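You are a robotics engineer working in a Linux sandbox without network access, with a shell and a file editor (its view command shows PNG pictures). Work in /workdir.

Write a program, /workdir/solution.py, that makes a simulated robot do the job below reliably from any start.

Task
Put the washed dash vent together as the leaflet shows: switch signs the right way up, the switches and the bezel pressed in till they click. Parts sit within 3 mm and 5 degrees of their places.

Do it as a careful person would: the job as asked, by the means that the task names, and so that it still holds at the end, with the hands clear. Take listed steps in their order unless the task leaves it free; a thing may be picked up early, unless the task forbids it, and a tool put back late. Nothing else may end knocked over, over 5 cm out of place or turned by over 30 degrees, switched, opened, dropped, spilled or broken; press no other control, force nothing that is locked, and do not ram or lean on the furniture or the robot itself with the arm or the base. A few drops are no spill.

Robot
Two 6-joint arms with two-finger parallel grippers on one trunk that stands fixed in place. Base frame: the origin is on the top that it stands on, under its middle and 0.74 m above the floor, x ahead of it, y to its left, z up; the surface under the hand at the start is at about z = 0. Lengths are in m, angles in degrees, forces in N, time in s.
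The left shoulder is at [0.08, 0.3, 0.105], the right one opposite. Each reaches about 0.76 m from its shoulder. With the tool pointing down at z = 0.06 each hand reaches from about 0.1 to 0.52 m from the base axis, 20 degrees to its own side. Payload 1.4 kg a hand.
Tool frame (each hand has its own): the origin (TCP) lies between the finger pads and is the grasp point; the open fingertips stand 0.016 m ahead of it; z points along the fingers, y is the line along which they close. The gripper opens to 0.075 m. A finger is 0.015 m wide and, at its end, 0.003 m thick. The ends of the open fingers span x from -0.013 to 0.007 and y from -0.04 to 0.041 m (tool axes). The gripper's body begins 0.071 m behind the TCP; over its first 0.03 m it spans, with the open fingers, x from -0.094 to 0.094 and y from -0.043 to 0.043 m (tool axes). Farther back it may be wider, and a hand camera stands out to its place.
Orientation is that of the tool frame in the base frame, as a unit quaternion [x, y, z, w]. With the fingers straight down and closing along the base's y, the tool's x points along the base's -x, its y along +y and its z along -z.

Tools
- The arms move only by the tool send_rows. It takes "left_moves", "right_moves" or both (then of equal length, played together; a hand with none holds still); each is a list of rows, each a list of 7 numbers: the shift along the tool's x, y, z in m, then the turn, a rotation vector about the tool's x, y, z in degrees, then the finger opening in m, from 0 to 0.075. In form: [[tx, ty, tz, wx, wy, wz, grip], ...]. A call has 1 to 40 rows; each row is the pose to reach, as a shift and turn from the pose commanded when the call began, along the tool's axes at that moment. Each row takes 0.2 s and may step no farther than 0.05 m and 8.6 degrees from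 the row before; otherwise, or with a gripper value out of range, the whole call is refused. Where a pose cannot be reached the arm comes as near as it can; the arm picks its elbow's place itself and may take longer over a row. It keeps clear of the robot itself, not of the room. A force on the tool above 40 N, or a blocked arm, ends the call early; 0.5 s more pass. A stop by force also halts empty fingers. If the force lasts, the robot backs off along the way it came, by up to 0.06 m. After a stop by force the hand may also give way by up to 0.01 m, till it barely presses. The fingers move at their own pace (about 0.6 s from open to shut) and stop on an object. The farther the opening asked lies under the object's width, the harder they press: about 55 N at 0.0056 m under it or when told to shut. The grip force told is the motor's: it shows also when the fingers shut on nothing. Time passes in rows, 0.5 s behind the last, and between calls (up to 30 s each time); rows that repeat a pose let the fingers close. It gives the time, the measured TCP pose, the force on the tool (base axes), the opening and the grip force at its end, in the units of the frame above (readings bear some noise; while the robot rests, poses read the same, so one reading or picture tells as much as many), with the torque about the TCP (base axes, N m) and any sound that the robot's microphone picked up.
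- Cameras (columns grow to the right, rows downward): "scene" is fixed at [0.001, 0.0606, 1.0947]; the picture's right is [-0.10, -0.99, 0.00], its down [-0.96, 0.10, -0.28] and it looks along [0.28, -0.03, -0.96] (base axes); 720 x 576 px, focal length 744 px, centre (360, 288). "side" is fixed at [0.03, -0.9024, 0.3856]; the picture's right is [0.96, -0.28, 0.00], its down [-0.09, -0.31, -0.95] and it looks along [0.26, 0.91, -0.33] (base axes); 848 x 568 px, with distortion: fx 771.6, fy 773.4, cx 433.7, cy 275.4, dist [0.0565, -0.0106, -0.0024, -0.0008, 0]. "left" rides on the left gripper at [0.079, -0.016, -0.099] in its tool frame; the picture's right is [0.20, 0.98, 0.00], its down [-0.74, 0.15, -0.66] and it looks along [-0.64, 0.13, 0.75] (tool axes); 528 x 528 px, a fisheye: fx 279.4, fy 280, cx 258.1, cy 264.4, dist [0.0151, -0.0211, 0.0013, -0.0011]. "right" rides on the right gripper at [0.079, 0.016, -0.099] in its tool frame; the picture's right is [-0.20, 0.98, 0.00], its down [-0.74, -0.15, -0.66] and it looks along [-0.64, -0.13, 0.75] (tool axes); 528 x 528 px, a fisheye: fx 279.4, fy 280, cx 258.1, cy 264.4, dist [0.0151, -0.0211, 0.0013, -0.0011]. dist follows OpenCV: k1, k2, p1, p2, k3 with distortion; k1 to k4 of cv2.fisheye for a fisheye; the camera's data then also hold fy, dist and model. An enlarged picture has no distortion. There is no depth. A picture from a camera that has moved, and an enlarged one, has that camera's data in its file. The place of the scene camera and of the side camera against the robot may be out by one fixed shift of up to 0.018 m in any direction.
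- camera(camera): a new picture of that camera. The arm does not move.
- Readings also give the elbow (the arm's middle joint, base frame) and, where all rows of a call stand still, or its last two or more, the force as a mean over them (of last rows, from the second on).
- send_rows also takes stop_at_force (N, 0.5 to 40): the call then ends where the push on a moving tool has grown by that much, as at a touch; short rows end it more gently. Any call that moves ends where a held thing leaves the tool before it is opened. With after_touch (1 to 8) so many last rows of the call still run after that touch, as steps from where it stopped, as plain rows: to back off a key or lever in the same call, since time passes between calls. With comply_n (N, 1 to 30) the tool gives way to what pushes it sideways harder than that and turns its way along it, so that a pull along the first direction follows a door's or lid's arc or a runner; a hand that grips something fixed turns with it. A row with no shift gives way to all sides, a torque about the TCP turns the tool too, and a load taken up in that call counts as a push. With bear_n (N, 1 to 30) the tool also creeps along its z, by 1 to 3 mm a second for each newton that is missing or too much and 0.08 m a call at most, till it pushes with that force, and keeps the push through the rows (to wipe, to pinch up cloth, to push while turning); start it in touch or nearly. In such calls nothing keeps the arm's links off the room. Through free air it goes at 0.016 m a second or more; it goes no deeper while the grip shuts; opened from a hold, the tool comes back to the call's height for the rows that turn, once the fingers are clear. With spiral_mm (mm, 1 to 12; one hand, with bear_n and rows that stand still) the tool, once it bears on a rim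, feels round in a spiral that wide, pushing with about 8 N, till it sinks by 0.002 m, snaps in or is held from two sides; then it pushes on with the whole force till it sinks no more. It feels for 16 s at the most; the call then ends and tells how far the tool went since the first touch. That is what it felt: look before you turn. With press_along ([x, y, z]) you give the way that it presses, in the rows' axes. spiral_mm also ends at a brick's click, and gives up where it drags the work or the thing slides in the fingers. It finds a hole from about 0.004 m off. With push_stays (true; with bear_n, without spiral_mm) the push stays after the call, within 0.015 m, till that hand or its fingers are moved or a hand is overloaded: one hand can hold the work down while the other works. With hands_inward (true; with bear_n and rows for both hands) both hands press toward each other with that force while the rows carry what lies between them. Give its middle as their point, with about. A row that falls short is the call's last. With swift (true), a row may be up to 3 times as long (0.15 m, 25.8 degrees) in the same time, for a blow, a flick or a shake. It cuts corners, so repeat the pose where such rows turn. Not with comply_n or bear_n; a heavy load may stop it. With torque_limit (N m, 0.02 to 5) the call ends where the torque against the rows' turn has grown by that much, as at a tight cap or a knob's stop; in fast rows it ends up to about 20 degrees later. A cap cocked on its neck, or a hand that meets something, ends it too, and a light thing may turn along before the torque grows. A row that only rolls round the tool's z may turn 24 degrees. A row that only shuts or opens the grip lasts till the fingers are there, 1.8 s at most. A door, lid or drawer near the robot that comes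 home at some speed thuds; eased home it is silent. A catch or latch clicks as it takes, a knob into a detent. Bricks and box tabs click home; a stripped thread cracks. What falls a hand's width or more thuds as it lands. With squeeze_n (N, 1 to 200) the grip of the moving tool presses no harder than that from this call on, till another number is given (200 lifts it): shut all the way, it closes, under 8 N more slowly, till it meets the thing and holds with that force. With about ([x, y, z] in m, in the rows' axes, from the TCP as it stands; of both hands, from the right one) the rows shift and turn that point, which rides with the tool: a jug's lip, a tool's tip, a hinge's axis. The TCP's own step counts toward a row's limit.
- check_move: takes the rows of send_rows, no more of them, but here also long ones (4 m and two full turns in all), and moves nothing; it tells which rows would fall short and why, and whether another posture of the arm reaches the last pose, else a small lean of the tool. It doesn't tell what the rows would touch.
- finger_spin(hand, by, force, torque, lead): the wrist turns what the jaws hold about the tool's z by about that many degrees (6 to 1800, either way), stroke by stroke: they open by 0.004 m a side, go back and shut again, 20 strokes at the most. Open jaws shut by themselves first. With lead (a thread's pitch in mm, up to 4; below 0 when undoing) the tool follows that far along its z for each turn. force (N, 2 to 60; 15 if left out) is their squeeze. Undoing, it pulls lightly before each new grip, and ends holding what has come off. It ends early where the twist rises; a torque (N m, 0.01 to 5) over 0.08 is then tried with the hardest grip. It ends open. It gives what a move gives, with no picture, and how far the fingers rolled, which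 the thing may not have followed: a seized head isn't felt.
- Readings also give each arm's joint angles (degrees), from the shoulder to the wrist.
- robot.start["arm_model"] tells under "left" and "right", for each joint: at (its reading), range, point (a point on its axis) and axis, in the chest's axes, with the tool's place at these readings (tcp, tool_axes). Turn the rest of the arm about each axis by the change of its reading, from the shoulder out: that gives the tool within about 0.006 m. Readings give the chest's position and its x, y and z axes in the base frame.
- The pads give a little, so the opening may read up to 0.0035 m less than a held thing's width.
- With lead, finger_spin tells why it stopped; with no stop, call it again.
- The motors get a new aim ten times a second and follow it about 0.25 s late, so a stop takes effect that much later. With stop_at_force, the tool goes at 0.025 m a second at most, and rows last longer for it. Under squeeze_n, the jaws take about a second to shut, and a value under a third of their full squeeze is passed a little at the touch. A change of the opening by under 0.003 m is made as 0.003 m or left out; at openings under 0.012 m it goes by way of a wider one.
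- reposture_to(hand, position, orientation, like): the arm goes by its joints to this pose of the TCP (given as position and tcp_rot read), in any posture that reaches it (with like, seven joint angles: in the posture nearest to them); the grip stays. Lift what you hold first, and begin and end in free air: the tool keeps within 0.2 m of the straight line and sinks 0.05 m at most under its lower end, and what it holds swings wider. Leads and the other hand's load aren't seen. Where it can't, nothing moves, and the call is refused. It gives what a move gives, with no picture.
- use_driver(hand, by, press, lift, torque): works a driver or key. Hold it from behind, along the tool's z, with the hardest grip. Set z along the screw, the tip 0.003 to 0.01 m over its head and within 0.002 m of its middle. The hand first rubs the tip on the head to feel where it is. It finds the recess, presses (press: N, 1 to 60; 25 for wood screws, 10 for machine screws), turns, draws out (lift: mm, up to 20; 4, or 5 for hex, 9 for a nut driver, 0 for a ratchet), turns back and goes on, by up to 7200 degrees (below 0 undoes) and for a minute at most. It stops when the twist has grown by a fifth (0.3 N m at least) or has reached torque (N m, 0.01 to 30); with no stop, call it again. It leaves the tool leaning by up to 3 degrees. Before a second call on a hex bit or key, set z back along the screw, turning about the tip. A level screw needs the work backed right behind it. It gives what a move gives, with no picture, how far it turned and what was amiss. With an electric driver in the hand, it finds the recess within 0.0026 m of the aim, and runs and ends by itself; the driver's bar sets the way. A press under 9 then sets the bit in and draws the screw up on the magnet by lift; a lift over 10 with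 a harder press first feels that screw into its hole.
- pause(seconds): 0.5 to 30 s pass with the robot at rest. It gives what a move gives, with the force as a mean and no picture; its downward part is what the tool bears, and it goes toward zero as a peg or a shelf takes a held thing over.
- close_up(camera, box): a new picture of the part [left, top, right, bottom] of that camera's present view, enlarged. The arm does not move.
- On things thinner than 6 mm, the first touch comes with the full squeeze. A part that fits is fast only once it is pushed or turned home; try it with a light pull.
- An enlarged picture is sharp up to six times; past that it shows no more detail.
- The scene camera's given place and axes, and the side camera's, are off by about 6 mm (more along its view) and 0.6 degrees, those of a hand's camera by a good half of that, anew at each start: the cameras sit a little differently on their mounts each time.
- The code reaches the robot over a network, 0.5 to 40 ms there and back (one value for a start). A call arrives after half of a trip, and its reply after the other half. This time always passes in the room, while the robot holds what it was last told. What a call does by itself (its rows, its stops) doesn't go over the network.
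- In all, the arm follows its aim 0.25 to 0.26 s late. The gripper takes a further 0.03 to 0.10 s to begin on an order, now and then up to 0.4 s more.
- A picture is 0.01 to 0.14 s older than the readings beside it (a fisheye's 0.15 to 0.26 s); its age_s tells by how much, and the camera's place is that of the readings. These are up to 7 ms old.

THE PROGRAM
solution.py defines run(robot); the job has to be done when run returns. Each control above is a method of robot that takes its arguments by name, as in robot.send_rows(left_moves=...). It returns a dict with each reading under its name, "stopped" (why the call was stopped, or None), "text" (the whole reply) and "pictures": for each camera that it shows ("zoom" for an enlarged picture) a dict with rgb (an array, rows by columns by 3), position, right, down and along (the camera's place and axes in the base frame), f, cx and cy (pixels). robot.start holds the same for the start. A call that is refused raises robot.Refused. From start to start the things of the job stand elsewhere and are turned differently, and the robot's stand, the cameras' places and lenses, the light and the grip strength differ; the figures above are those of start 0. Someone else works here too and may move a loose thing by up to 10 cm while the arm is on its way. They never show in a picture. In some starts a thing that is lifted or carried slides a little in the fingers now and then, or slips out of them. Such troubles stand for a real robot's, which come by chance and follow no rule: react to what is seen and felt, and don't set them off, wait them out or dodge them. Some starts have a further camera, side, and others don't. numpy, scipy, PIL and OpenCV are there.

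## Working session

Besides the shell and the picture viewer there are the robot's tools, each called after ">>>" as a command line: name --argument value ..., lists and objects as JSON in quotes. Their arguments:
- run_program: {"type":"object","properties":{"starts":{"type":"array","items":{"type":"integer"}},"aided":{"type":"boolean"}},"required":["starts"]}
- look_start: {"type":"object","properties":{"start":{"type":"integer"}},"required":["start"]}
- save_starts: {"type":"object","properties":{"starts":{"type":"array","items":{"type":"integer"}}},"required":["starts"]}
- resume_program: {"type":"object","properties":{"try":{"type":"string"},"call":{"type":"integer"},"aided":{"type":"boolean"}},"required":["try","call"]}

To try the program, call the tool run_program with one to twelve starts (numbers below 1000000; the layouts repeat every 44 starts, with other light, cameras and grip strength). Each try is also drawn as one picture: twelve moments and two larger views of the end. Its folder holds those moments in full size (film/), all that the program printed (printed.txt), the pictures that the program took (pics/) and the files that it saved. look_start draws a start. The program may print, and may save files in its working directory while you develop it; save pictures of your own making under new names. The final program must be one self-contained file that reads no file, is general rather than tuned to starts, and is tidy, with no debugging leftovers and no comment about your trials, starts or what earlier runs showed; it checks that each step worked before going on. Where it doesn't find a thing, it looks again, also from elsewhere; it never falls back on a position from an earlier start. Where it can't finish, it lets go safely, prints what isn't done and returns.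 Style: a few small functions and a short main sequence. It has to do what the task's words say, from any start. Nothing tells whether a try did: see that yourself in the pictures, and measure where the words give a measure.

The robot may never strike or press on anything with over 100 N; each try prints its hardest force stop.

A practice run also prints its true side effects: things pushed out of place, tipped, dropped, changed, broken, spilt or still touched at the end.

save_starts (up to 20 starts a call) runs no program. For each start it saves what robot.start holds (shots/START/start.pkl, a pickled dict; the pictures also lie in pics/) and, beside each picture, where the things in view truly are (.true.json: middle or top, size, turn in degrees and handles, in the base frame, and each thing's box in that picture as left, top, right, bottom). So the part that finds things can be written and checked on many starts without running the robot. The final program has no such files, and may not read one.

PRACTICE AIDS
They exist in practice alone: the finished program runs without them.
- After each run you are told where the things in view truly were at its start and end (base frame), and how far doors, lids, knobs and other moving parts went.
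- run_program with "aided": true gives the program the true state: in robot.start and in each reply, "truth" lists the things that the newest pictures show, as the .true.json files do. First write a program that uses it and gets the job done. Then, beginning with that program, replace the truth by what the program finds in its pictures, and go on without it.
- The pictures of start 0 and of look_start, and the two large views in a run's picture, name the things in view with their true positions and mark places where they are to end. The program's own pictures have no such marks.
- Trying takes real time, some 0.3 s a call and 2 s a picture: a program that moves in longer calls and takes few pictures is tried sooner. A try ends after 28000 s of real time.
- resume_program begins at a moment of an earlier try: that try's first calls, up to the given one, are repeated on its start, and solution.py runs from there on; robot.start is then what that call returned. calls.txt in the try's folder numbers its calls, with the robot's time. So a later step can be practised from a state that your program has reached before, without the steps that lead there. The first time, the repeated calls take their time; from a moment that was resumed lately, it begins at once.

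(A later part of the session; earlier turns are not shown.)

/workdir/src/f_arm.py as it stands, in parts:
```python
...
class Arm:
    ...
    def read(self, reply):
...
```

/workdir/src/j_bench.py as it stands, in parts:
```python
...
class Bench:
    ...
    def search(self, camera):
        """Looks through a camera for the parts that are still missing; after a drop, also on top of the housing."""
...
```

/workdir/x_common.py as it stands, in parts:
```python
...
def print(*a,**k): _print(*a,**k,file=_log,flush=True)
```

>>> run_program --starts '[114,111,118,107,101,89,90,91,92,93,94,95]' --aided true

```text
start 114: the program ran to its end; ended at 1615 s after 8751 calls; force stops 0; side effects: none; picture: runs/052_start114/film.png
truly, at the start (base frame, m): short vane middle [0.24, -0.245, 0.016], turned -90.0 degrees; short vane middle [0.272, -0.245, 0.016], turned -90.0 degrees; short vane middle [0.304, -0.245, 0.016], turned -90.0 degrees; short vane middle [0.336, -0.245, 0.016], turned -90.0 degrees; long vane middle [0.25, 0.305, 0.017], turned -90.0 degrees; long vane middle [0.282, 0.305, 0.017], turned -90.0 degrees; long vane middle [0.346, 0.305, 0.017], turned -90.0 degrees; long vane middle [0.41, 0.305, 0.017], turned -90.0 degrees; slider vane middle [0.046, 0.148, 0.004], turned 50.0 degrees; slider vane middle [0.489, 0.302, 0.004], turned -86.0 degrees; vent thumbwheel middle [0.449, -0.344, 0.015], turned -115.0 degrees; vent thumbwheel middle [0.088, -0.118, 0.015], turned -177.0 degrees; hazard switch middle [0.597, -0.154, 0.014], turned -2.0 degrees; demister switch middle [0.394, -0.372, 0.014], turned 92.0 degrees; lock switch middle [0.435, -0.193, 0.016], turned -90.0 degrees; vent bezel middle [0.434, 0.044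, 0.009], turned -81.0 degrees
truly, at the end (base frame, m): short vane middle [0.27, 0.116, 0.031], turned 180.0 degrees; short vane middle [0.27, 0.078, 0.031], turned 180.0 degrees; short vane middle [0.27, -0.018, 0.031], turned -180.0 degrees; short vane middle [0.27, -0.056, 0.031], turned 0.0 degrees; long vane middle [0.293, 0.096, 0.06], turned 90.0 degrees; long vane middle [0.247, 0.097, 0.06], turned 90.0 degrees; long vane middle [0.247, -0.038, 0.06], turned -90.0 degrees; long vane middle [0.293, -0.038, 0.06], turned -90.0 degrees; slider vane middle [0.27, -0.037, 0.063], turned -90.0 degrees; slider vane middle [0.27, 0.098, 0.063], turned 90.0 degrees; vent thumbwheel middle [0.27, -0.101, 0.062], turned -90.0 degrees; vent thumbwheel middle [0.27, 0.162, 0.062], turned 90.0 degrees; hazard switch middle [0.297, 0.03, 0.066], turned -90.0 degrees; demister switch middle [0.27, 0.03, 0.066], turned -90.0 degrees; lock switch middle [0.243, 0.03, 0.066], turned -90.0 degrees; vent bezel middle [0.27, 0.03, 0.066], turned -90.0 degrees
setback: the right hand missed the short vane
setback: the right hand has no room at the slider vane
setback: the left hand has no room at the slider vane
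setback: the slider vane is not where it was
setback: the hazard switch is not where it was
the vent is put together

start 111: the program ran to its end; ended at 1416 s after 7136 calls; force stops 0; side effects: none; picture: runs/052_start111/film.png
truly, at the start (base frame, m): short vane middle [0.24, -0.345, 0.016], turned -90.0 degrees; short vane middle [0.272, -0.345, 0.016], turned -90.0 degrees; short vane middle [0.304, -0.345, 0.016], turned -90.0 degrees; short vane middle [0.336, -0.345, 0.016], turned -90.0 degrees; long vane middle [0.25, 0.205, 0.017], turned -90.0 degrees; long vane middle [0.282, 0.205, 0.017], turned -90.0 degrees; long vane middle [0.346, 0.205, 0.017], turned -90.0 degrees; long vane middle [0.41, 0.205, 0.017], turned -90.0 degrees; slider vane middle [0.509, 0.13, 0.004], turned -95.0 degrees; slider vane middle [0.253, 0.289, 0.004], turned 165.0 degrees; vent thumbwheel middle [0.126, -0.248, 0.015], turned 85.0 degrees; vent thumbwheel middle [0.135, -0.196, 0.015], turned 109.0 degrees; hazard switch middle [0.55, -0.362, 0.014], turned 121.0 degrees; demister switch middle [0.64, -0.381, 0.014], turned 103.0 degrees; lock switch middle [0.477, -0.288, 0.014], turned -21.0 degrees; vent bezel middle [0.427, -0.097, 0.009], turned -93.0 degrees
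truly, at the end (base frame, m): short vane middle [0.27, -0.156, 0.031], turned -180.0 degrees; short vane middle [0.27, -0.118, 0.031], turned -180.0 degrees; short vane middle [0.27, -0.022, 0.031], turned 0.0 degrees; short vane middle [0.27, 0.016, 0.031], turned 0.0 degrees; long vane middle [0.247, -0.003, 0.06], turned -90.0 degrees; long vane middle [0.247, -0.137, 0.06], turned -90.0 degrees; long vane middle [0.293, -0.137, 0.06], turned -90.0 degrees; long vane middle [0.293, -0.003, 0.06], turned -90.0 degrees; slider vane middle [0.27, -0.003, 0.063], turned 90.0 degrees; slider vane middle [0.27, -0.136, 0.063], turned 90.0 degrees; vent thumbwheel middle [0.27, -0.201, 0.062], turned 89.0 degrees; vent thumbwheel middle [0.27, 0.062, 0.062], turned 90.0 degrees; hazard switch middle [0.297, -0.07, 0.066], turned -90.0 degrees; demister switch middle [0.27, -0.07, 0.066], turned -90.0 degrees; lock switch middle [0.243, -0.07, 0.066], turned -90.0 degrees; vent bezel middle [0.27, -0.07, 0.066], turned -90.0 degrees
the vent is put together

start 118: the program ran to its end; ended at 1029 s after 10604 calls; force stops 0; side effects: none; picture: runs/052_start118/film.png
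truly, at the start (base frame, m): short vane middle [0.24, -0.245, 0.016], turned -90.0 degrees; short vane middle [0.272, -0.245, 0.016], turned -90.0 degrees; short vane middle [0.304, -0.245, 0.016], turned -90.0 degrees; short vane middle [0.336, -0.245, 0.016], turned -90.0 degrees; long vane middle [0.25, 0.305, 0.017], turned -90.0 degrees; long vane middle [0.282, 0.305, 0.017], turned -90.0 degrees; long vane middle [0.346, 0.305, 0.017], turned -90.0 degrees; long vane middle [0.41, 0.305, 0.017], turned -90.0 degrees; slider vane middle [0.207, 0.214, 0.007], turned 12.0 degrees; slider vane middle [0.206, 0.419, 0.004], turned -17.0 degrees; vent thumbwheel middle [0.19, -0.355, 0.015], turned -102.0 degrees; vent thumbwheel middle [0.139, -0.153, 0.015], turned 80.0 degrees; hazard switch middle [0.536, -0.207, 0.014], turned -117.0 degrees; demister switch middle [0.585, -0.192, 0.014], turned -118.0 degrees; lock switch middle [0.392, -0.132, 0.014], turned 77.0 degrees; vent bezel middle [0.411, 0.068, 0.009], turned -91.0 degrees
truly, at the end (base frame, m): short vane middle [0.27, -0.017, 0.031], turned 180.0 degrees; short vane middle [0.269, -0.056, 0.031], turned -180.0 degrees; short vane middle [0.27, 0.116, 0.031], turned 180.0 degrees; short vane middle [0.27, 0.078, 0.031], turned 180.0 degrees; long vane middle [0.25, 0.305, 0.017], turned -90.0 degrees; long vane middle [0.282, 0.305, 0.017], turned -90.0 degrees; long vane middle [0.346, 0.305, 0.017], turned -90.0 degrees; long vane middle [0.41, 0.305, 0.017], turned -90.0 degrees; slider vane middle [0.283, -0.052, 0.047], turned -86.0 degrees; slider vane middle [0.27, 0.096, 0.063], turned 90.0 degrees; vent thumbwheel middle [0.19, -0.355, 0.015], turned -102.0 degrees; vent thumbwheel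 middle [0.139, -0.153, 0.015], turned 80.0 degrees; hazard switch middle [0.536, -0.207, 0.014], turned -117.0 degrees; demister switch middle [0.585, -0.192, 0.014], turned -118.0 degrees; lock switch middle [0.392, -0.132, 0.014], turned 77.0 degrees; vent bezel middle [0.411, 0.068, 0.009], turned -91.0 degrees
setback: the left arm fell short (stopped in row 12 (left hand): the held thing left the tool; the commanded pose is now the measured one)
setback: the slider vane is not where it was
setback: the slider vane is not where it was
setback: the slider vane is not where it was
setback: the slider vane is not where it was
setback: the slider vane is not where it was
setback: the left hand has no room at the slider vane
setback: the left hand missed the slider vane
setback: the slider vane is not where it was
setback: the slider vane is not where it was
setback: the left hand missed the slider vane
setback: the slider vane is not where it was
setback: the left hand missed the slider vane
setback: the left hand missed the slider vane
setback: the slider vane is not where it was
setback: the slider vane is not where it was
not done: bezel, slider vane, hazard switch, demister switch, lock switch, long vane, thumbwheel

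start 107: the program ran to its end; ended at 1530 s after 7664 calls; force stops 0; side effects: none; picture: runs/052_start107/film.png
truly, at the start (base frame, m): short vane middle [0.24, -0.245, 0.016], turned -90.0 degrees; short vane middle [0.272, -0.245, 0.016], turned -90.0 degrees; short vane middle [0.304, -0.245, 0.016], turned -90.0 degrees; short vane middle [0.336, -0.245, 0.016], turned -90.0 degrees; long vane middle [0.25, 0.305, 0.017], turned -90.0 degrees; long vane middle [0.282, 0.305, 0.017], turned -90.0 degrees; long vane middle [0.346, 0.305, 0.017], turned -90.0 degrees; long vane middle [0.41, 0.305, 0.017], turned -90.0 degrees; slider vane middle [0.396, 0.217, 0.004], turned 0.0 degrees; slider vane middle [0.068, 0.134, 0.004], turned 74.0 degrees; vent thumbwheel middle [0.385, -0.22, 0.019], turned -90.0 degrees; vent thumbwheel middle [0.286, -0.373, 0.015], turned -5.0 degrees; hazard switch middle [0.565, -0.216, 0.014], turned -154.0 degrees; demister switch middle [0.54, -0.275, 0.014], turned 176.0 degrees; lock switch middle [0.513, -0.193, 0.014], turned -145.0 degrees; vent bezel middle [0.428, 0.024, 0.009], turned -95.0 degrees
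truly, at the end (base frame, m): short vane middle [0.27, -0.056, 0.031], turned 180.0 degrees; short vane middle [0.27, 0.078, 0.031], turned -180.0 degrees; short vane middle [0.27, -0.018, 0.031], turned 0.0 degrees; short vane middle [0.27, 0.116, 0.031], turned 180.0 degrees; long vane middle [0.247, 0.096, 0.06], turned -90.0 degrees; long vane middle [0.293, -0.038, 0.06], turned -90.0 degrees; long vane middle [0.247, -0.038, 0.06], turned 90.0 degrees; long vane middle [0.293, 0.096, 0.06], turned 90.0 degrees; slider vane middle [0.27, 0.098, 0.063], turned 90.0 degrees; slider vane middle [0.27, -0.037, 0.063], turned 90.0 degrees; vent thumbwheel middle [0.27, 0.161, 0.062], turned 90.0 degrees; vent thumbwheel middle [0.27, -0.101, 0.062], turned 90.0 degrees; hazard switch middle [0.297, 0.03, 0.066], turned -90.0 degrees; demister switch middle [0.27, 0.03, 0.066], turned -90.0 degrees; lock switch middle [0.243, 0.03, 0.066], turned -90.0 degrees; vent bezel middle [0.27, 0.03, 0.066], turned -90.0 degrees
the vent is put together

start 101: the program ran to its end; ended at 1283 s after 6695 calls; force stops 0; side effects: none; picture: runs/052_start101/film.png
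truly, at the start (base frame, m): short vane middle [0.24, -0.245, 0.016], turned -90.0 degrees; short vane middle [0.272, -0.245, 0.016], turned -90.0 degrees; short vane middle [0.304, -0.245, 0.016], turned -90.0 degrees; short vane middle [0.336, -0.245, 0.016], turned -90.0 degrees; long vane middle [0.25, 0.305, 0.017], turned -90.0 degrees; long vane middle [0.282, 0.305, 0.017], turned -90.0 degrees; long vane middle [0.346, 0.305, 0.017], turned -90.0 degrees; long vane middle [0.41, 0.305, 0.017], turned -90.0 degrees; slider vane middle [0.08, 0.082, 0.004], turned -77.0 degrees; slider vane middle [0.549, 0.326, 0.004], turned 118.0 degrees; vent thumbwheel middle [0.197, -0.196, 0.015], turned 152.0 degrees; vent thumbwheel middle [0.267, -0.393, 0.015], turned -14.0 degrees; hazard switch middle [0.435, -0.245, 0.016], turned -90.0 degrees; demister switch middle [0.555, -0.305, 0.014], turned -94.0 degrees; lock switch middle [0.508, -0.248, 0.014], turned -57.0 degrees; vent bezel middle [0.449, 0.066, 0.009], turned -103.0 degrees
truly, at the end (base frame, m): short vane middle [0.269, 0.116, 0.031], turned -180.0 degrees; short vane middle [0.27, -0.056, 0.031], turned 180.0 degrees; short vane middle [0.27, -0.018, 0.031], turned -180.0 degrees; short vane middle [0.27, 0.078, 0.031], turned 180.0 degrees; long vane middle [0.293, 0.096, 0.06], turned 90.0 degrees; long vane middle [0.293, -0.037, 0.06], turned -90.0 degrees; long vane middle [0.247, -0.037, 0.06], turned -90.0 degrees; long vane middle [0.247, 0.097, 0.06], turned 90.0 degrees; slider vane middle [0.27, -0.037, 0.063], turned 90.0 degrees; slider vane middle [0.27, 0.096, 0.063], turned 90.0 degrees; vent thumbwheel middle [0.27, 0.161, 0.062], turned -90.0 degrees; vent thumbwheel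 middle [0.27, -0.102, 0.062], turned 90.0 degrees; hazard switch middle [0.297, 0.03, 0.066], turned -90.0 degrees; demister switch middle [0.27, 0.03, 0.066], turned -90.0 degrees; lock switch middle [0.243, 0.03, 0.066], turned -90.0 degrees; vent bezel middle [0.27, 0.03, 0.066], turned -90.0 degrees
the vent is put together

start 89: the program ran to its end; ended at 1321 s after 6348 calls; force stops 0; side effects: none; picture: runs/052_start89/film.png
truly, at the start (base frame, m): short vane middle [0.24, -0.245, 0.016], turned -90.0 degrees; short vane middle [0.272, -0.245, 0.016], turned -90.0 degrees; short vane middle [0.304, -0.245, 0.016], turned -90.0 degrees; short vane middle [0.336, -0.245, 0.016], turned -90.0 degrees; long vane middle [0.25, 0.305, 0.017], turned -90.0 degrees; long vane middle [0.282, 0.305, 0.017], turned -90.0 degrees; long vane middle [0.346, 0.305, 0.017], turned -90.0 degrees; long vane middle [0.41, 0.305, 0.017], turned -90.0 degrees; slider vane middle [0.484, 0.371, 0.004], turned -5.0 degrees; slider vane middle [0.494, 0.3, 0.004], turned 34.0 degrees; vent thumbwheel middle [0.553, -0.334, 0.015], turned -55.0 degrees; vent thumbwheel middle [0.424, -0.417, 0.015], turned 134.0 degrees; hazard switch middle [0.53, -0.247, 0.014], turned 131.0 degrees; demister switch middle [0.422, -0.345, 0.014], turned -143.0 degrees; lock switch middle [0.52, -0.138, 0.014], turned -95.0 degrees; vent bezel middle [0.446, 0.055, 0.009], turned -83.0 degrees
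truly, at the end (base frame, m): short vane middle [0.27, -0.056, 0.031], turned 180.0 degrees; short vane middle [0.269, -0.018, 0.031], turned -180.0 degrees; short vane middle [0.269, 0.078, 0.031], turned -180.0 degrees; short vane middle [0.271, 0.116, 0.031], turned -180.0 degrees; long vane middle [0.293, 0.097, 0.06], turned -90.0 degrees; long vane middle [0.247, 0.097, 0.06], turned -90.0 degrees; long vane middle [0.247, -0.038, 0.06], turned -90.0 degrees; long vane middle [0.293, -0.037, 0.06], turned 90.0 degrees; slider vane middle [0.27, 0.096, 0.063], turned 90.0 degrees; slider vane middle [0.27, -0.037, 0.063], turned 90.0 degrees; vent thumbwheel middle [0.27, -0.101, 0.062], turned -90.0 degrees; vent thumbwheel middle [0.27, 0.161, 0.062], turned -90.0 degrees; hazard switch middle [0.297, 0.03, 0.066], turned -90.0 degrees; demister switch middle [0.27, 0.03, 0.066], turned -90.0 degrees; lock switch middle [0.243, 0.03, 0.066], turned -90.0 degrees; vent bezel middle [0.27, 0.03, 0.066], turned -90.0 degrees
the vent is put together

start 90: the program ran to its end; ended at 1059 s after 6110 calls; force stops 0; side effects: none; picture: runs/052_start90/film.png
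truly, at the start (base frame, m): short vane middle [0.19, -0.395, 0.016], turned -90.0 degrees; short vane middle [0.222, -0.395, 0.016], turned -90.0 degrees; short vane middle [0.254, -0.395, 0.016], turned -90.0 degrees; short vane middle [0.286, -0.395, 0.016], turned -90.0 degrees; long vane middle [0.2, 0.155, 0.017], turned -90.0 degrees; long vane middle [0.232, 0.155, 0.017], turned -90.0 degrees; long vane middle [0.296, 0.155, 0.017], turned -90.0 degrees; long vane middle [0.36, 0.155, 0.017], turned -90.0 degrees; slider vane middle [0.447, 0.211, 0.004], turned -20.0 degrees; slider vane middle [0.416, 0.101, 0.004], turned 49.0 degrees; vent thumbwheel middle [0.441, -0.308, 0.015], turned -135.0 degrees; vent thumbwheel middle [0.483, -0.192, 0.015], turned -2.0 degrees; hazard switch middle [0.385, -0.395, 0.016], turned -90.0 degrees; demister switch middle [0.549, -0.448, 0.014], turned -73.0 degrees; lock switch middle [0.547, -0.358, 0.014], turned 25.0 degrees; vent bezel middle [0.37, -0.12, 0.009], turned -90.0 degrees
truly, at the end (base frame, m): short vane middle [0.22, -0.168, 0.031], turned 0.0 degrees; short vane middle [0.221, -0.206, 0.031], turned 0.0 degrees; short vane middle [0.22, -0.034, 0.031], turned 0.0 degrees; short vane middle [0.219, -0.072, 0.031], turned 0.0 degrees; long vane middle [0.243, -0.187, 0.06], turned -90.0 degrees; long vane middle [0.197, -0.052, 0.06], turned -90.0 degrees; long vane middle [0.197, -0.187, 0.06], turned -90.0 degrees; long vane middle [0.243, -0.054, 0.06], turned -90.0 degrees; slider vane middle [0.22, -0.186, 0.063], turned 90.0 degrees; slider vane middle [0.22, -0.053, 0.063], turned 90.0 degrees; vent thumbwheel middle [0.22, -0.251, 0.062], turned -91.0 degrees; vent thumbwheel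 middle [0.22, 0.011, 0.062], turned -89.0 degrees; hazard switch middle [0.247, -0.12, 0.066], turned -90.0 degrees; demister switch middle [0.22, -0.12, 0.066], turned -90.0 degrees; lock switch middle [0.193, -0.12, 0.066], turned -90.0 degrees; vent bezel middle [0.22, -0.12, 0.066], turned -90.0 degrees
the vent is put together

start 91: the program ran to its end; ended at 1299 s after 5851 calls; force stops 0; side effects: none; picture: runs/052_start91/film.png
truly, at the start (base frame, m): short vane middle [0.24, -0.395, 0.016], turned -90.0 degrees; short vane middle [0.272, -0.395, 0.016], turned -90.0 degrees; short vane middle [0.304, -0.395, 0.016], turned -90.0 degrees; short vane middle [0.336, -0.395, 0.016], turned -90.0 degrees; long vane middle [0.25, 0.155, 0.017], turned -90.0 degrees; long vane middle [0.282, 0.155, 0.017], turned -90.0 degrees; long vane middle [0.346, 0.155, 0.017], turned -90.0 degrees; long vane middle [0.41, 0.155, 0.017], turned -90.0 degrees; slider vane middle [0.117, -0.011, 0.004], turned -40.0 degrees; slider vane middle [0.509, 0.214, 0.004], turned -24.0 degrees; vent thumbwheel middle [0.507, -0.433, 0.015], turned 148.0 degrees; vent thumbwheel middle [0.137, -0.412, 0.015], turned -15.0 degrees; hazard switch middle [0.435, -0.395, 0.016], turned -90.0 degrees; demister switch middle [0.499, -0.523, 0.014], turned 144.0 degrees; lock switch middle [0.4, -0.302, 0.014], turned 159.0 degrees; vent bezel middle [0.415, -0.096, 0.009], turned -95.0 degrees
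truly, at the end (base frame, m): short vane middle [0.27, -0.034, 0.031], turned 0.0 degrees; short vane middle [0.269, -0.168, 0.031], turned 0.0 degrees; short vane middle [0.271, -0.206, 0.031], turned 0.0 degrees; short vane middle [0.27, -0.072, 0.031], turned 0.0 degrees; long vane middle [0.247, -0.187, 0.06], turned -90.0 degrees; long vane middle [0.247, -0.054, 0.06], turned -90.0 degrees; long vane middle [0.293, -0.186, 0.06], turned -90.0 degrees; long vane middle [0.293, -0.053, 0.06], turned -90.0 degrees; slider vane middle [0.27, -0.187, 0.063], turned 90.0 degrees; slider vane middle [0.27, -0.053, 0.063], turned 90.0 degrees; vent thumbwheel middle [0.27, 0.012, 0.062], turned -90.0 degrees; vent thumbwheel middle [0.27, -0.251, 0.062], turned 89.0 degrees; hazard switch middle [0.297, -0.12, 0.066], turned -90.0 degrees; demister switch middle [0.27, -0.12, 0.066], turned -90.0 degrees; lock switch middle [0.243, -0.12, 0.066], turned -90.0 degrees; vent bezel middle [0.27, -0.12, 0.066], turned -90.0 degrees
setback: the short vane is not where it was
setback: the left hand has no room at the slider vane
setback: the right hand missed the thumbwheel
the vent is put together

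start 92: the program ran to its end; ended at 1369 s after 6628 calls; force stops 0; side effects: none; picture: runs/052_start92/film.png
truly, at the start (base frame, m): short vane middle [0.24, -0.245, 0.016], turned -90.0 degrees; short vane middle [0.272, -0.245, 0.016], turned -90.0 degrees; short vane middle [0.304, -0.245, 0.016], turned -90.0 degrees; short vane middle [0.336, -0.245, 0.016], turned -90.0 degrees; long vane middle [0.25, 0.305, 0.017], turned -90.0 degrees; long vane middle [0.282, 0.305, 0.017], turned -90.0 degrees; long vane middle [0.346, 0.305, 0.017], turned -90.0 degrees; long vane middle [0.41, 0.305, 0.017], turned -90.0 degrees; slider vane middle [0.339, 0.446, 0.004], turned -140.0 degrees; slider vane middle [0.067, 0.131, 0.004], turned -96.0 degrees; vent thumbwheel middle [0.502, -0.224, 0.015], turned 176.0 degrees; vent thumbwheel middle [0.122, -0.196, 0.015], turned -155.0 degrees; hazard switch middle [0.601, -0.209, 0.014], turned -20.0 degrees; demister switch middle [0.435, -0.297, 0.016], turned -90.0 degrees; lock switch middle [0.511, -0.127, 0.014], turned -178.0 degrees; vent bezel middle [0.424, 0.054, 0.009], turned -88.0 degrees
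truly, at the end (base frame, m): short vane middle [0.269, -0.056, 0.031], turned 180.0 degrees; short vane middle [0.27, -0.018, 0.031], turned -180.0 degrees; short vane middle [0.27, 0.078, 0.031], turned -180.0 degrees; short vane middle [0.27, 0.116, 0.031], turned -180.0 degrees; long vane middle [0.247, -0.037, 0.06], turned -90.0 degrees; long vane middle [0.293, -0.037, 0.06], turned 90.0 degrees; long vane middle [0.247, 0.096, 0.06], turned 90.0 degrees; long vane middle [0.293, 0.097, 0.06], turned 90.0 degrees; slider vane middle [0.27, 0.096, 0.063], turned 90.0 degrees; slider vane middle [0.27, -0.038, 0.063], turned 90.0 degrees; vent thumbwheel middle [0.27, 0.16, 0.062], turned -90.0 degrees; vent thumbwheel middle [0.27, -0.101, 0.062], turned 90.0 degrees; hazard switch middle [0.297, 0.03, 0.066], turned -90.0 degrees; demister switch middle [0.27, 0.03, 0.066], turned -90.0 degrees; lock switch middle [0.243, 0.03, 0.066], turned -90.0 degrees; vent bezel middle [0.27, 0.03, 0.066], turned -90.0 degrees
setback: the right arm fell short (None)
setback: the right camera doesn't make out the housing and the racks
the vent is put together

start 93: the program ran to its end; ended at 1450 s after 6076 calls; force stops 0; side effects: none; picture: runs/052_start93/film.png
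truly, at the start (base frame, m): short vane middle [0.24, -0.245, 0.016], turned -90.0 degrees; short vane middle [0.272, -0.245, 0.016], turned -90.0 degrees; short vane middle [0.304, -0.245, 0.016], turned -90.0 degrees; short vane middle [0.336, -0.245, 0.016], turned -90.0 degrees; long vane middle [0.25, 0.305, 0.017], turned -90.0 degrees; long vane middle [0.282, 0.305, 0.017], turned -90.0 degrees; long vane middle [0.346, 0.305, 0.017], turned -90.0 degrees; long vane middle [0.41, 0.305, 0.017], turned -90.0 degrees; slider vane middle [0.138, 0.202, 0.004], turned -110.0 degrees; slider vane middle [0.214, 0.396, 0.004], turned 174.0 degrees; vent thumbwheel middle [0.598, -0.304, 0.015], turned 5.0 degrees; vent thumbwheel middle [0.337, -0.362, 0.015], turned 63.0 degrees; hazard switch middle [0.547, -0.22, 0.014], turned -17.0 degrees; demister switch middle [0.513, -0.289, 0.014], turned -115.0 degrees; lock switch middle [0.484, -0.179, 0.014], turned -126.0 degrees; vent bezel middle [0.421, 0.018, 0.009], turned -97.0 degrees
truly, at the end (base frame, m): short vane middle [0.27, 0.078, 0.031], turned 180.0 degrees; short vane middle [0.27, -0.056, 0.031], turned 180.0 degrees; short vane middle [0.27, 0.116, 0.031], turned -180.0 degrees; short vane middle [0.27, -0.018, 0.031], turned -180.0 degrees; long vane middle [0.247, 0.096, 0.06], turned -90.0 degrees; long vane middle [0.293, -0.037, 0.06], turned -90.0 degrees; long vane middle [0.247, -0.037, 0.06], turned 90.0 degrees; long vane middle [0.293, 0.097, 0.06], turned 90.0 degrees; slider vane middle [0.27, 0.098, 0.063], turned 90.0 degrees; slider vane middle [0.27, -0.037, 0.063], turned 90.0 degrees; vent thumbwheel middle [0.27, -0.102, 0.062], turned 91.0 degrees; vent thumbwheel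 middle [0.27, 0.161, 0.062], turned -90.0 degrees; hazard switch middle [0.297, 0.03, 0.066], turned -90.0 degrees; demister switch middle [0.27, 0.03, 0.066], turned -90.0 degrees; lock switch middle [0.243, 0.03, 0.066], turned -90.0 degrees; vent bezel middle [0.27, 0.03, 0.066], turned -90.0 degrees
setback: the right arm fell short (None)
setback: the thumbwheel doesn't go in
setback: the right hand has no room at the thumbwheel
setback: the lock switch is not where it was
the vent is put together

start 94: the program ran to its end; ended at 1383 s after 5629 calls; force stops 0; side effects: none; picture: runs/052_start94/film.png
truly, at the start (base frame, m): short vane middle [0.24, -0.445, 0.016], turned -90.0 degrees; short vane middle [0.272, -0.445, 0.016], turned -90.0 degrees; short vane middle [0.304, -0.445, 0.016], turned -90.0 degrees; short vane middle [0.336, -0.445, 0.016], turned -90.0 degrees; long vane middle [0.25, 0.105, 0.017], turned -90.0 degrees; long vane middle [0.282, 0.105, 0.017], turned -90.0 degrees; long vane middle [0.346, 0.105, 0.017], turned -90.0 degrees; long vane middle [0.41, 0.105, 0.017], turned -90.0 degrees; slider vane middle [0.314, 0.105, 0.02], turned -90.0 degrees; slider vane middle [0.147, 0.024, 0.004], turned 116.0 degrees; vent thumbwheel middle [0.212, -0.556, 0.015], turned 164.0 degrees; vent thumbwheel middle [0.097, -0.461, 0.015], turned 128.0 degrees; hazard switch middle [0.554, -0.4, 0.014], turned 22.0 degrees; demister switch middle [0.517, -0.524, 0.014], turned 111.0 degrees; lock switch middle [0.55, -0.339, 0.014], turned -14.0 degrees; vent bezel middle [0.388, -0.138, 0.009], turned 85.0 degrees
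truly, at the end (base frame, m): short vane middle [0.271, -0.218, 0.031], turned 0.0 degrees; short vane middle [0.269, -0.256, 0.031], turned 0.0 degrees; short vane middle [0.271, -0.122, 0.031], turned 0.0 degrees; short vane middle [0.27, -0.084, 0.031], turned 0.0 degrees; long vane middle [0.293, -0.102, 0.06], turned -90.0 degrees; long vane middle [0.247, -0.237, 0.06], turned -90.0 degrees; long vane middle [0.247, -0.104, 0.06], turned -90.0 degrees; long vane middle [0.293, -0.237, 0.06], turned -90.0 degrees; slider vane middle [0.27, -0.102, 0.063], turned -90.0 degrees; slider vane middle [0.27, -0.237, 0.063], turned 90.0 degrees; vent thumbwheel middle [0.27, -0.301, 0.062], turned 90.0 degrees; vent thumbwheel middle [0.27, -0.039, 0.062], turned -90.0 degrees; hazard switch middle [0.297, -0.17, 0.066], turned -90.0 degrees; demister switch middle [0.27, -0.17, 0.066], turned -90.0 degrees; lock switch middle [0.243, -0.17, 0.066], turned -90.0 degrees; vent bezel middle [0.27, -0.17, 0.066], turned 90.0 degrees
setback: the left camera doesn't make out the housing and the racks
setback: the slider vane doesn't go in
setback: the thumbwheel is not where it was
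the vent is put together

start 95: the program ran to its end; ended at 1313 s after 7183 calls; force stops 0; side effects: none; picture: runs/052_start95/film.png
truly, at the start (base frame, m): short vane middle [0.24, -0.245, 0.016], turned -90.0 degrees; short vane middle [0.272, -0.245, 0.016], turned -90.0 degrees; short vane middle [0.304, -0.245, 0.016], turned -90.0 degrees; short vane middle [0.336, -0.245, 0.016], turned -90.0 degrees; long vane middle [0.25, 0.305, 0.017], turned -90.0 degrees; long vane middle [0.282, 0.305, 0.017], turned -90.0 degrees; long vane middle [0.346, 0.305, 0.017], turned -90.0 degrees; long vane middle [0.41, 0.305, 0.017], turned -90.0 degrees; slider vane middle [0.484, 0.267, 0.004], turned -101.0 degrees; slider vane middle [0.084, 0.168, 0.004], turned 156.0 degrees; vent thumbwheel middle [0.208, -0.21, 0.015], turned -15.0 degrees; vent thumbwheel middle [0.175, -0.117, 0.015], turned 154.0 degrees; hazard switch middle [0.555, -0.274, 0.014], turned 19.0 degrees; demister switch middle [0.631, -0.243, 0.014], turned 142.0 degrees; lock switch middle [0.478, -0.236, 0.014], turned -119.0 degrees; vent bezel middle [0.434, 0.012, 0.009], turned -94.0 degrees
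truly, at the end (base frame, m): short vane middle [0.27, -0.056, 0.031], turned 180.0 degrees; short vane middle [0.27, 0.078, 0.031], turned 180.0 degrees; short vane middle [0.269, 0.116, 0.031], turned 180.0 degrees; short vane middle [0.27, -0.018, 0.031], turned 0.0 degrees; long vane middle [0.293, -0.036, 0.06], turned 90.0 degrees; long vane middle [0.247, -0.037, 0.06], turned -90.0 degrees; long vane middle [0.293, 0.097, 0.06], turned 90.0 degrees; long vane middle [0.247, 0.097, 0.06], turned 90.0 degrees; slider vane middle [0.27, 0.096, 0.063], turned 90.0 degrees; slider vane middle [0.27, -0.037, 0.063], turned 90.0 degrees; vent thumbwheel middle [0.27, 0.161, 0.062], turned -91.0 degrees; vent thumbwheel middle [0.27, -0.102, 0.062], turned 89.0 degrees; hazard switch middle [0.297, 0.03, 0.066], turned -90.0 degrees; demister switch middle [0.27, 0.03, 0.066], turned -90.0 degrees; lock switch middle [0.243, 0.03, 0.066], turned -90.0 degrees; vent bezel middle [0.27, 0.03, 0.066], turned -90.0 degrees
the vent is put together
```

```bash
cd /workdir; grep -n "SETBACK" runs/052_start118/log.txt | cut -c1-120 | head -3; n=$(grep -n "SETBACK" runs/052_start118/log.txt | head -1 | cut -d: -f1); grep -v "reach\|examine\|^ *\[s" <(sed -n "$((n-40)),$((n+60))p" runs/052_start118/log.txt) | cut -c1-200
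```

```text
344: 437.7 SETBACK Setback('the left arm fell short (stopped in row 12 (left hand): the held thing left the tool; the co
383: 480.0 SETBACK Setback('the slider vane is not where it was') [('advance', 1915), ('pick', 1701), ('come_to', 1686),
395: 504.6 SETBACK Setback('the slider vane is not where it was') [('advance', 1915), ('pick', 1701), ('come_to', 1686),
 390.6   register 0.83 500 [ 0.   0.   0.1 -0.   0.  -0. ]
 390.6   across 0.80 0.77 295 [-0.2 -0.1 -0.3  1.2  0.6  0.2] TRUE [ 0. 67. 89.] err [0.4 0.6 0.9] tilt 1/1 yaw 90
 390.6   aim off [ 0.6 -0.2 19.1  0.1  0.2  0.1]
 393.3   register 0.97 500 [-0.   0.1 -0.3  0.  -0.   0. ]
 393.3   hold 0.83 0.39 118 [ 0.1  0.1  0.1  0.4 -0.2  0.2] op 7.0 TRUE [ 0. 66. 67.] err [-0.5  0.5  0.2] tilt 1/0 yaw 90
 393.3   register 0.87 500 [ 0.1  0.1  0.1  0.  -0.   0. ]
 393.3   across 0.81 0.78 261 [-0.3 -0.1 -0.2  0.4 -0.1 -0.1] TRUE [ 0. 66. 67.] err [-0.3  0.7  0.5] tilt 1/0 yaw 90
 393.3   aim off [-0.3  0.5 -3.2 -0.1  0.1 -0.4]
 413.5   locate left 0.90 0.87 500 [ 0.2 -0.7 -0.2  0.1  0.   0.2]
 413.5   register 0.92 500 [-0.  -0.2  0.1 -0.  -0.   0. ]
 413.5   inspect slider vane seat 0.92 0.84 299 [-0.7 -0.1 -0.  -1.   0.2 -0.1] TRUE [ 0. 66. 63.] err [0.  1.  0.2] tilt 0/0 yaw 90
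 413.5 done slider vane [ 0. 67.] real 716
 413.5 state 3067
 415.9   locate left 0.82 0.81 500 [ 0.7  0.1  0.2 -0.   0.2  0.2]
 415.9   sight any 0.55 0.51 first 0.55 0.53
 415.9   sight slider vane 0.55 0.53 311 [-0.4 -0.2  0.  -0.4 -0.2  0.3] TRUE [-63. 184.   7.] err [ 0.8  0.9 -0.7] tilt 69/77 yaw 12
 415.9 plan slider vane cost 11.7 first 6.6
 415.9 pick slider vane left [-60.3 176.1   8.4] width 25.0 tool z [ 1.5  0.3 -9.9] (0, 0)
 421.7   locate left 0.88 0.87 500 [ 0.2  0.2 -0.1 -0.1  0.1 -0.1]
 421.7   sight any 0.54 0.50 first 0.54 0.53
 421.7   sight slider vane 0.54 0.53 336 [ 0.9  0.5 -0.3 -2.1 -0.2  0.5] TRUE [-63. 184.   7.] err [ 1.8  1.3 -1.3] tilt 69/74 yaw 12
 425.0   sight slider vane 0.48 0.42 301 [-0.9 -0.8  0.3 -0.3  0.7  0.9] TRUE [-63. 184.   7.] err [ 0.7  0.5 -0.5] tilt 69/74 yaw 12
 428.5   closed 22.8 of 25.0
 431.1   hold wider 0.40 0.24 64 first 0.39 0.26
 431.1   hold 0.39 0.26 129 [-0.6  1.  -1.  -0.1 -0.5 -1.3] op 22.6 TRUE [-62. 184.  62.] err [ 0.3  1.  -0.6] tilt 68/89 yaw 13
 431.1 plan slider vane cost 6.1 first 0.0
 431.1 hand over slider vane from left
 437.7    CALL 3121 {} stopped in row 12 (left hand): the held thing left the tool; the commanded pose is now the measured one | left joints allow a turn about the tool's z of: [160.0, -80.0] / stoppe
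 437.7    short stopped in row 12 (left hand): the held thing left the tool; the commanded pose is now the measured one [ 39.4 -14.8 117.2  33.   68.7  36.4] [ 39.5 -14.  116.3  32.6  68.   36. ]
 437.7 SETBACK Setback('the left arm fell short (stopped in row 12 (left hand): the held thing left the tool; the commanded pose is now the measured one)') [('hand_over', 1750), ('visit', 1393), ('go'
 446.6 survey [('beze', 141, 38, 17, 0.93), ('haza', 266, -237, 28, 0.71), ('demi', 316, -222, 28, 0.8), ('lock', 122, -162, 28, 0.85), ('long', 140, 275, 29, 1.63), ('long', 12, 275, 29, 1.5), ('long
 467.4   locate left 0.90 0.88 500 [-0.1 -0.2 -0.4  0.1 -0.1  0. ]
 467.4   register 0.93 500 [ 0.  -0.1  0.1 -0.  -0.   0. ]
 467.4   inspect slider vane seat 0.27 0.25 289 [ 0.3 -0.1 -0.2 -1.8  0.1  0.2] TRUE [ 13. -82.  47.] err [-13.   15.   16.2] tilt 92/0 yaw -86
 467.4   astray 0.69 0.49 318 [ 133.9   10.7   19.8    2.    -7.6 -179.2] TRUE [ 0. 66. 63.] err [-9.9  1.1 20.1] tilt 0/5 yaw 90
 471.6   locate left 0.93 0.93 500 [-0.1 -0.6 -0.4  0.1 -0.   0. ]
 471.6   register 0.95 500 [-0.  -0.1  0.1 -0.  -0.  -0. ]
 471.6   inspect slider vane seat 0.35 0.33 114 [ 0.3  0.2 -0.3  0.3  0.2  0. ] TRUE [ 13. -82.  47.] err [-13.   15.   16.2] tilt 92/0 yaw -86
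 471.6   astray 0.77 0.61 316 [130.5   9.3  16.9   4.5   6.6 178.5] TRUE [ 0. 66. 63.] err [-8.6 -3.  17.2] tilt 0/5 yaw 90
 471.6 pick slider vane left [-9.3 63.5 89.4] width 8.0 tool z [-0.  -2.2 -9.8] (0, 0)
 480.0   locate left 0.89 0.85 500 [ 0.1 -0.4 -0.3  0.1  0.   0.1]
 480.0   register 0.96 500 [-0.  -0.1  0.2  0.   0.   0. ]
 480.0   sight slider vane 0.00 0.00 0 [ 0.  0.  0.  0. -0. -0.] TRUE [ 0. 66. 63.] err [-8.6 -3.  17.2] tilt 0/5 yaw 90
 480.0 SETBACK Setback('the slider vane is not where it was') [('advance', 1915), ('pick', 1701), ('come_to', 1686), ('sight', 1541)]
 485.5   locate left 0.93 0.91 500 [-0.4 -0.6 -0.5  0.2 -0.1 -0.1]
 485.5   register 0.92 500 [-0.1 -0.1  0.1 -0.  -0.  -0. ]
 485.5   inspect slider vane seat 0.29 0.26 125 [ 0.5  0.1 -0.3  0.2  0.3  0.1] TRUE [ 13. -82.  47.] err [-13.   15.   16.2] tilt 92/0 yaw -86
 485.5   astray 0.78 0.63 315 [130.5   9.9  16.9   4.5   6.8 178.3] TRUE [ 0. 66. 63.] err [-9.2 -3.  17.2] tilt 0/5 yaw 90
 485.5 pick slider vane right [-9.9 63.5 89.4] width 8.0 tool z [ 0.1  2.9 -9.6] (0, 0)
 504.6   locate right 0.94 0.93 500 [ 1.  -1.3 -0.3  0.1  0.1  0.1]
 504.6   register 0.97 500 [ 0.  -0.2  0.2 -0.  -0.   0. ]
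 504.6   sight slider vane 0.00 0.00 0 [-0. -0.  0.  0. -0.  0.] TRUE [ 0. 66. 63.] err [-9.2 -3.  17.2] tilt 0/5 yaw 90
 504.6 SETBACK Setback('the slider vane is not where it was') [('advance', 1915), ('pick', 1701), ('come_to', 1686), ('sight', 1541)]
 520.5   locate left 0.93 0.91 500 [-0.7  0.5 -0.4  0.  -0.1 -0.1]
 520.5   register 0.92 500 [ 0.5 -0.2 -0.2  0.  -0.   0. ]
 520.5   inspect slider vane seat 0.39 0.37 112 [ 0.8 -0.2 -0.3 -0.2  0.2  0.1] TRUE [ 13. -82.  47.] err [-13.   15.   16.2] tilt 92/0 yaw -86
 520.5   astray 0.77 0.61 319 [130.3  10.1  17.7   4.6   7.  178.4] TRUE [ 0. 66. 63.] err [-9.4 -3.2 18. ] tilt 0/5 yaw 90
 524.1   locate left 0.91 0.89 500 [ 0.5 -0.1 -0.3  0.1  0.   0.1]
 524.1   register 0.96 500 [ 0.  -0.1  0.  -0.  -0.  -0. ]
 524.1   inspect slider vane seat 0.28 0.26 137 [ 0.7  0.2 -0.3  1.5  0.1 -0. ] TRUE [ 13. -82.  47.] err [-13.   15.   16.2] tilt 92/0 yaw -86
```

View /workdir/runs/052_start118/film.png

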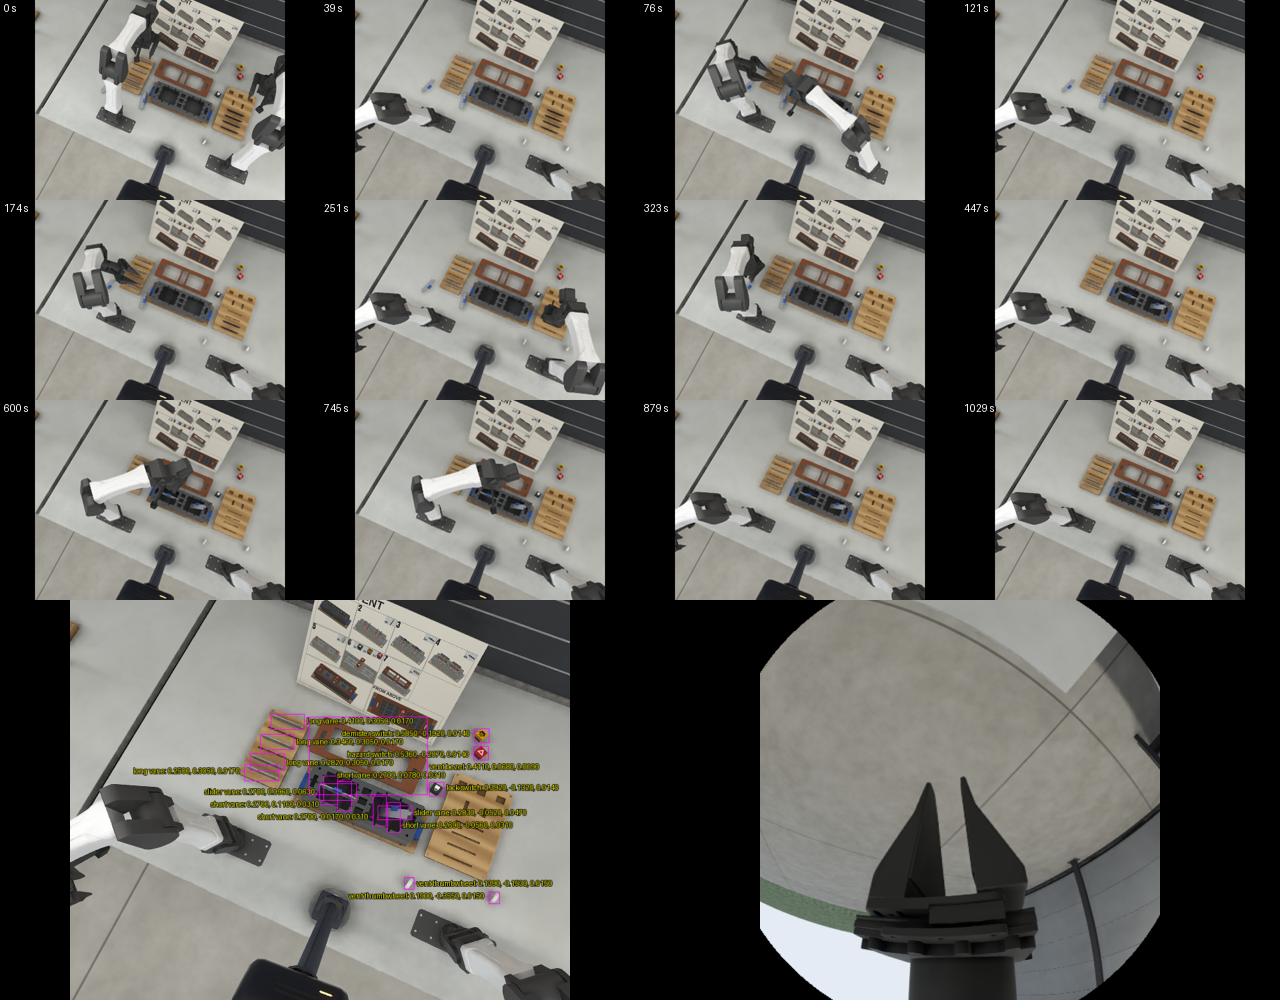

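```bash
cd /workdir && cat > t64.py <<'EOF'
import glob,re
for f in sorted(glob.glob('runs/0[345]*_start*/log.txt')):
    L=open(f).read().split('\n'); last=None; lasthold=None; act=None
    for i,l in enumerate(L):
        if ' closed ' in l: last=l; 
        if re.search(r' (pick|hand over|put down|seat) ',l) and 'inspect' not in l: act=l
        if '  hold 0' in l: lasthold=l
        if 'SETBACK' in l and 'left the tool' in l:
            m=re.search(r'tilt \S+',lasthold or '')
            print(f.split('/')[1], l[:7], '|', last.strip()[:40], '|', act.strip()[:45],'|', m and m.group(0))
EOF
python3 t64.py; cat > t65.py <<'EOF'
import glob,re,collections
import numpy as np
D=collections.defaultdict(list)
for f in sorted(glob.glob('runs/04[389]_start*/log.txt')+glob.glob('runs/052_start*/log.txt')):
    L=open(f).read().split('\n')
    for i,l in enumerate(L):
        m=re.search(r'closed (\S+) of (\S+)',l)
        if m and float(m[2]) in (25,23,31.5,8):
            for k in L[i+1:i+6]:
                h=re.search(r'  hold (0\.\d+) (0\.\d+).*tilt (\d+)/(\d+)',k)
                if h:
                    if int(h[3])>45: D[float(m[2])].append((float(m[1]),float(h[1]),int(h[3]),int(h[4]),f.split('/')[1]))
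                    break
for w,v in D.items():
    print(w,len(v),np.percentile([x[0] for x in v],[0,5,25,50,75,95,100]), np.percentile([x[1] for x in v],[0,5,25,50,75,95,100]))
    for x in sorted(v)[:7]: print('   ',x)
EOF
python3 t65.py
```

```text
032_start8  332.5  | 331.0   closed 23.5 of 25.0 | 311.9 pick slider vane left [185.4 379.6   6. | tilt 0/0
032_start8  373.8  | 372.6   closed 23.6 of 25.0 | 360.2 pick slider vane left [180.7 378.8   4. | tilt 0/0
038_start0  465.0  | 463.8   closed 24.6 of 25.0 | 443.4 pick slider vane left [-222.7   92.7    | tilt 0/0
038_start19  523.9  | 516.3   closed 23.5 of 25.0 | 518.9 hand over slider vane from left | tilt 82/89
038_start27   71.6  | 68.9   closed 3.1 of 4.0 | 35.0 pick short vane right [  34. -275.   27. | None
038_start28   89.8  | 69.7   closed 1.8 of 4.0 | 71.9 seat short vane right [ 0. 86. 78.] tool | tilt 5/0
049_start70  970.8  | 969.6   closed 23.4 of 25.0 | 946.9 pick slider vane right [-218.   112.7   | tilt 0/0
049_start74  470.4  | 457.1   closed 23.4 of 25.0 | 459.8 hand over slider vane from left | tilt 39/59
049_start77  402.7  | 400.1   closed 24.1 of 25.0 | 377.1 pick slider vane left [306.9 313.4   5. | tilt 0/0
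052_start118  437.7  | 428.5   closed 22.8 of 25.0 | 431.1 hand over slider vane from left | tilt 68/89
25.0 82 [22.8  23.4  23.5  23.65 24.1  24.4  24.4 ] [0.27   0.4305 0.5425 0.66   0.73   0.79   0.81  ]
    (22.8, 0.39, 68, 89, '052_start118')
    (23.3, 0.43, 83, 90, '043_start52')
    (23.4, 0.38, 70, 89, '049_start74')
    (23.4, 0.44, 82, 89, '049_start72')
    (23.4, 0.5, 83, 88, '052_start91')
    (23.4, 0.52, 83, 88, '052_start92')
    (23.4, 0.56, 82, 88, '052_start114')
8.0 62 [0.    6.905 7.    7.    7.1   8.535 9.2  ] [0.29  0.631 0.74  0.795 0.83  0.86  0.88 ]
    (0.0, 0.82, 98, 96, '048_start63')
    (6.8, 0.84, 51, 51, '049_start72')
    (6.9, 0.78, 62, 61, '052_start94')
    (6.9, 0.8, 52, 51, '049_start76')
    (7.0, 0.6, 50, 50, '043_start31')
    (7.0, 0.63, 50, 50, '048_start75')
    (7.0, 0.67, 48, 48, '043_start31')
```

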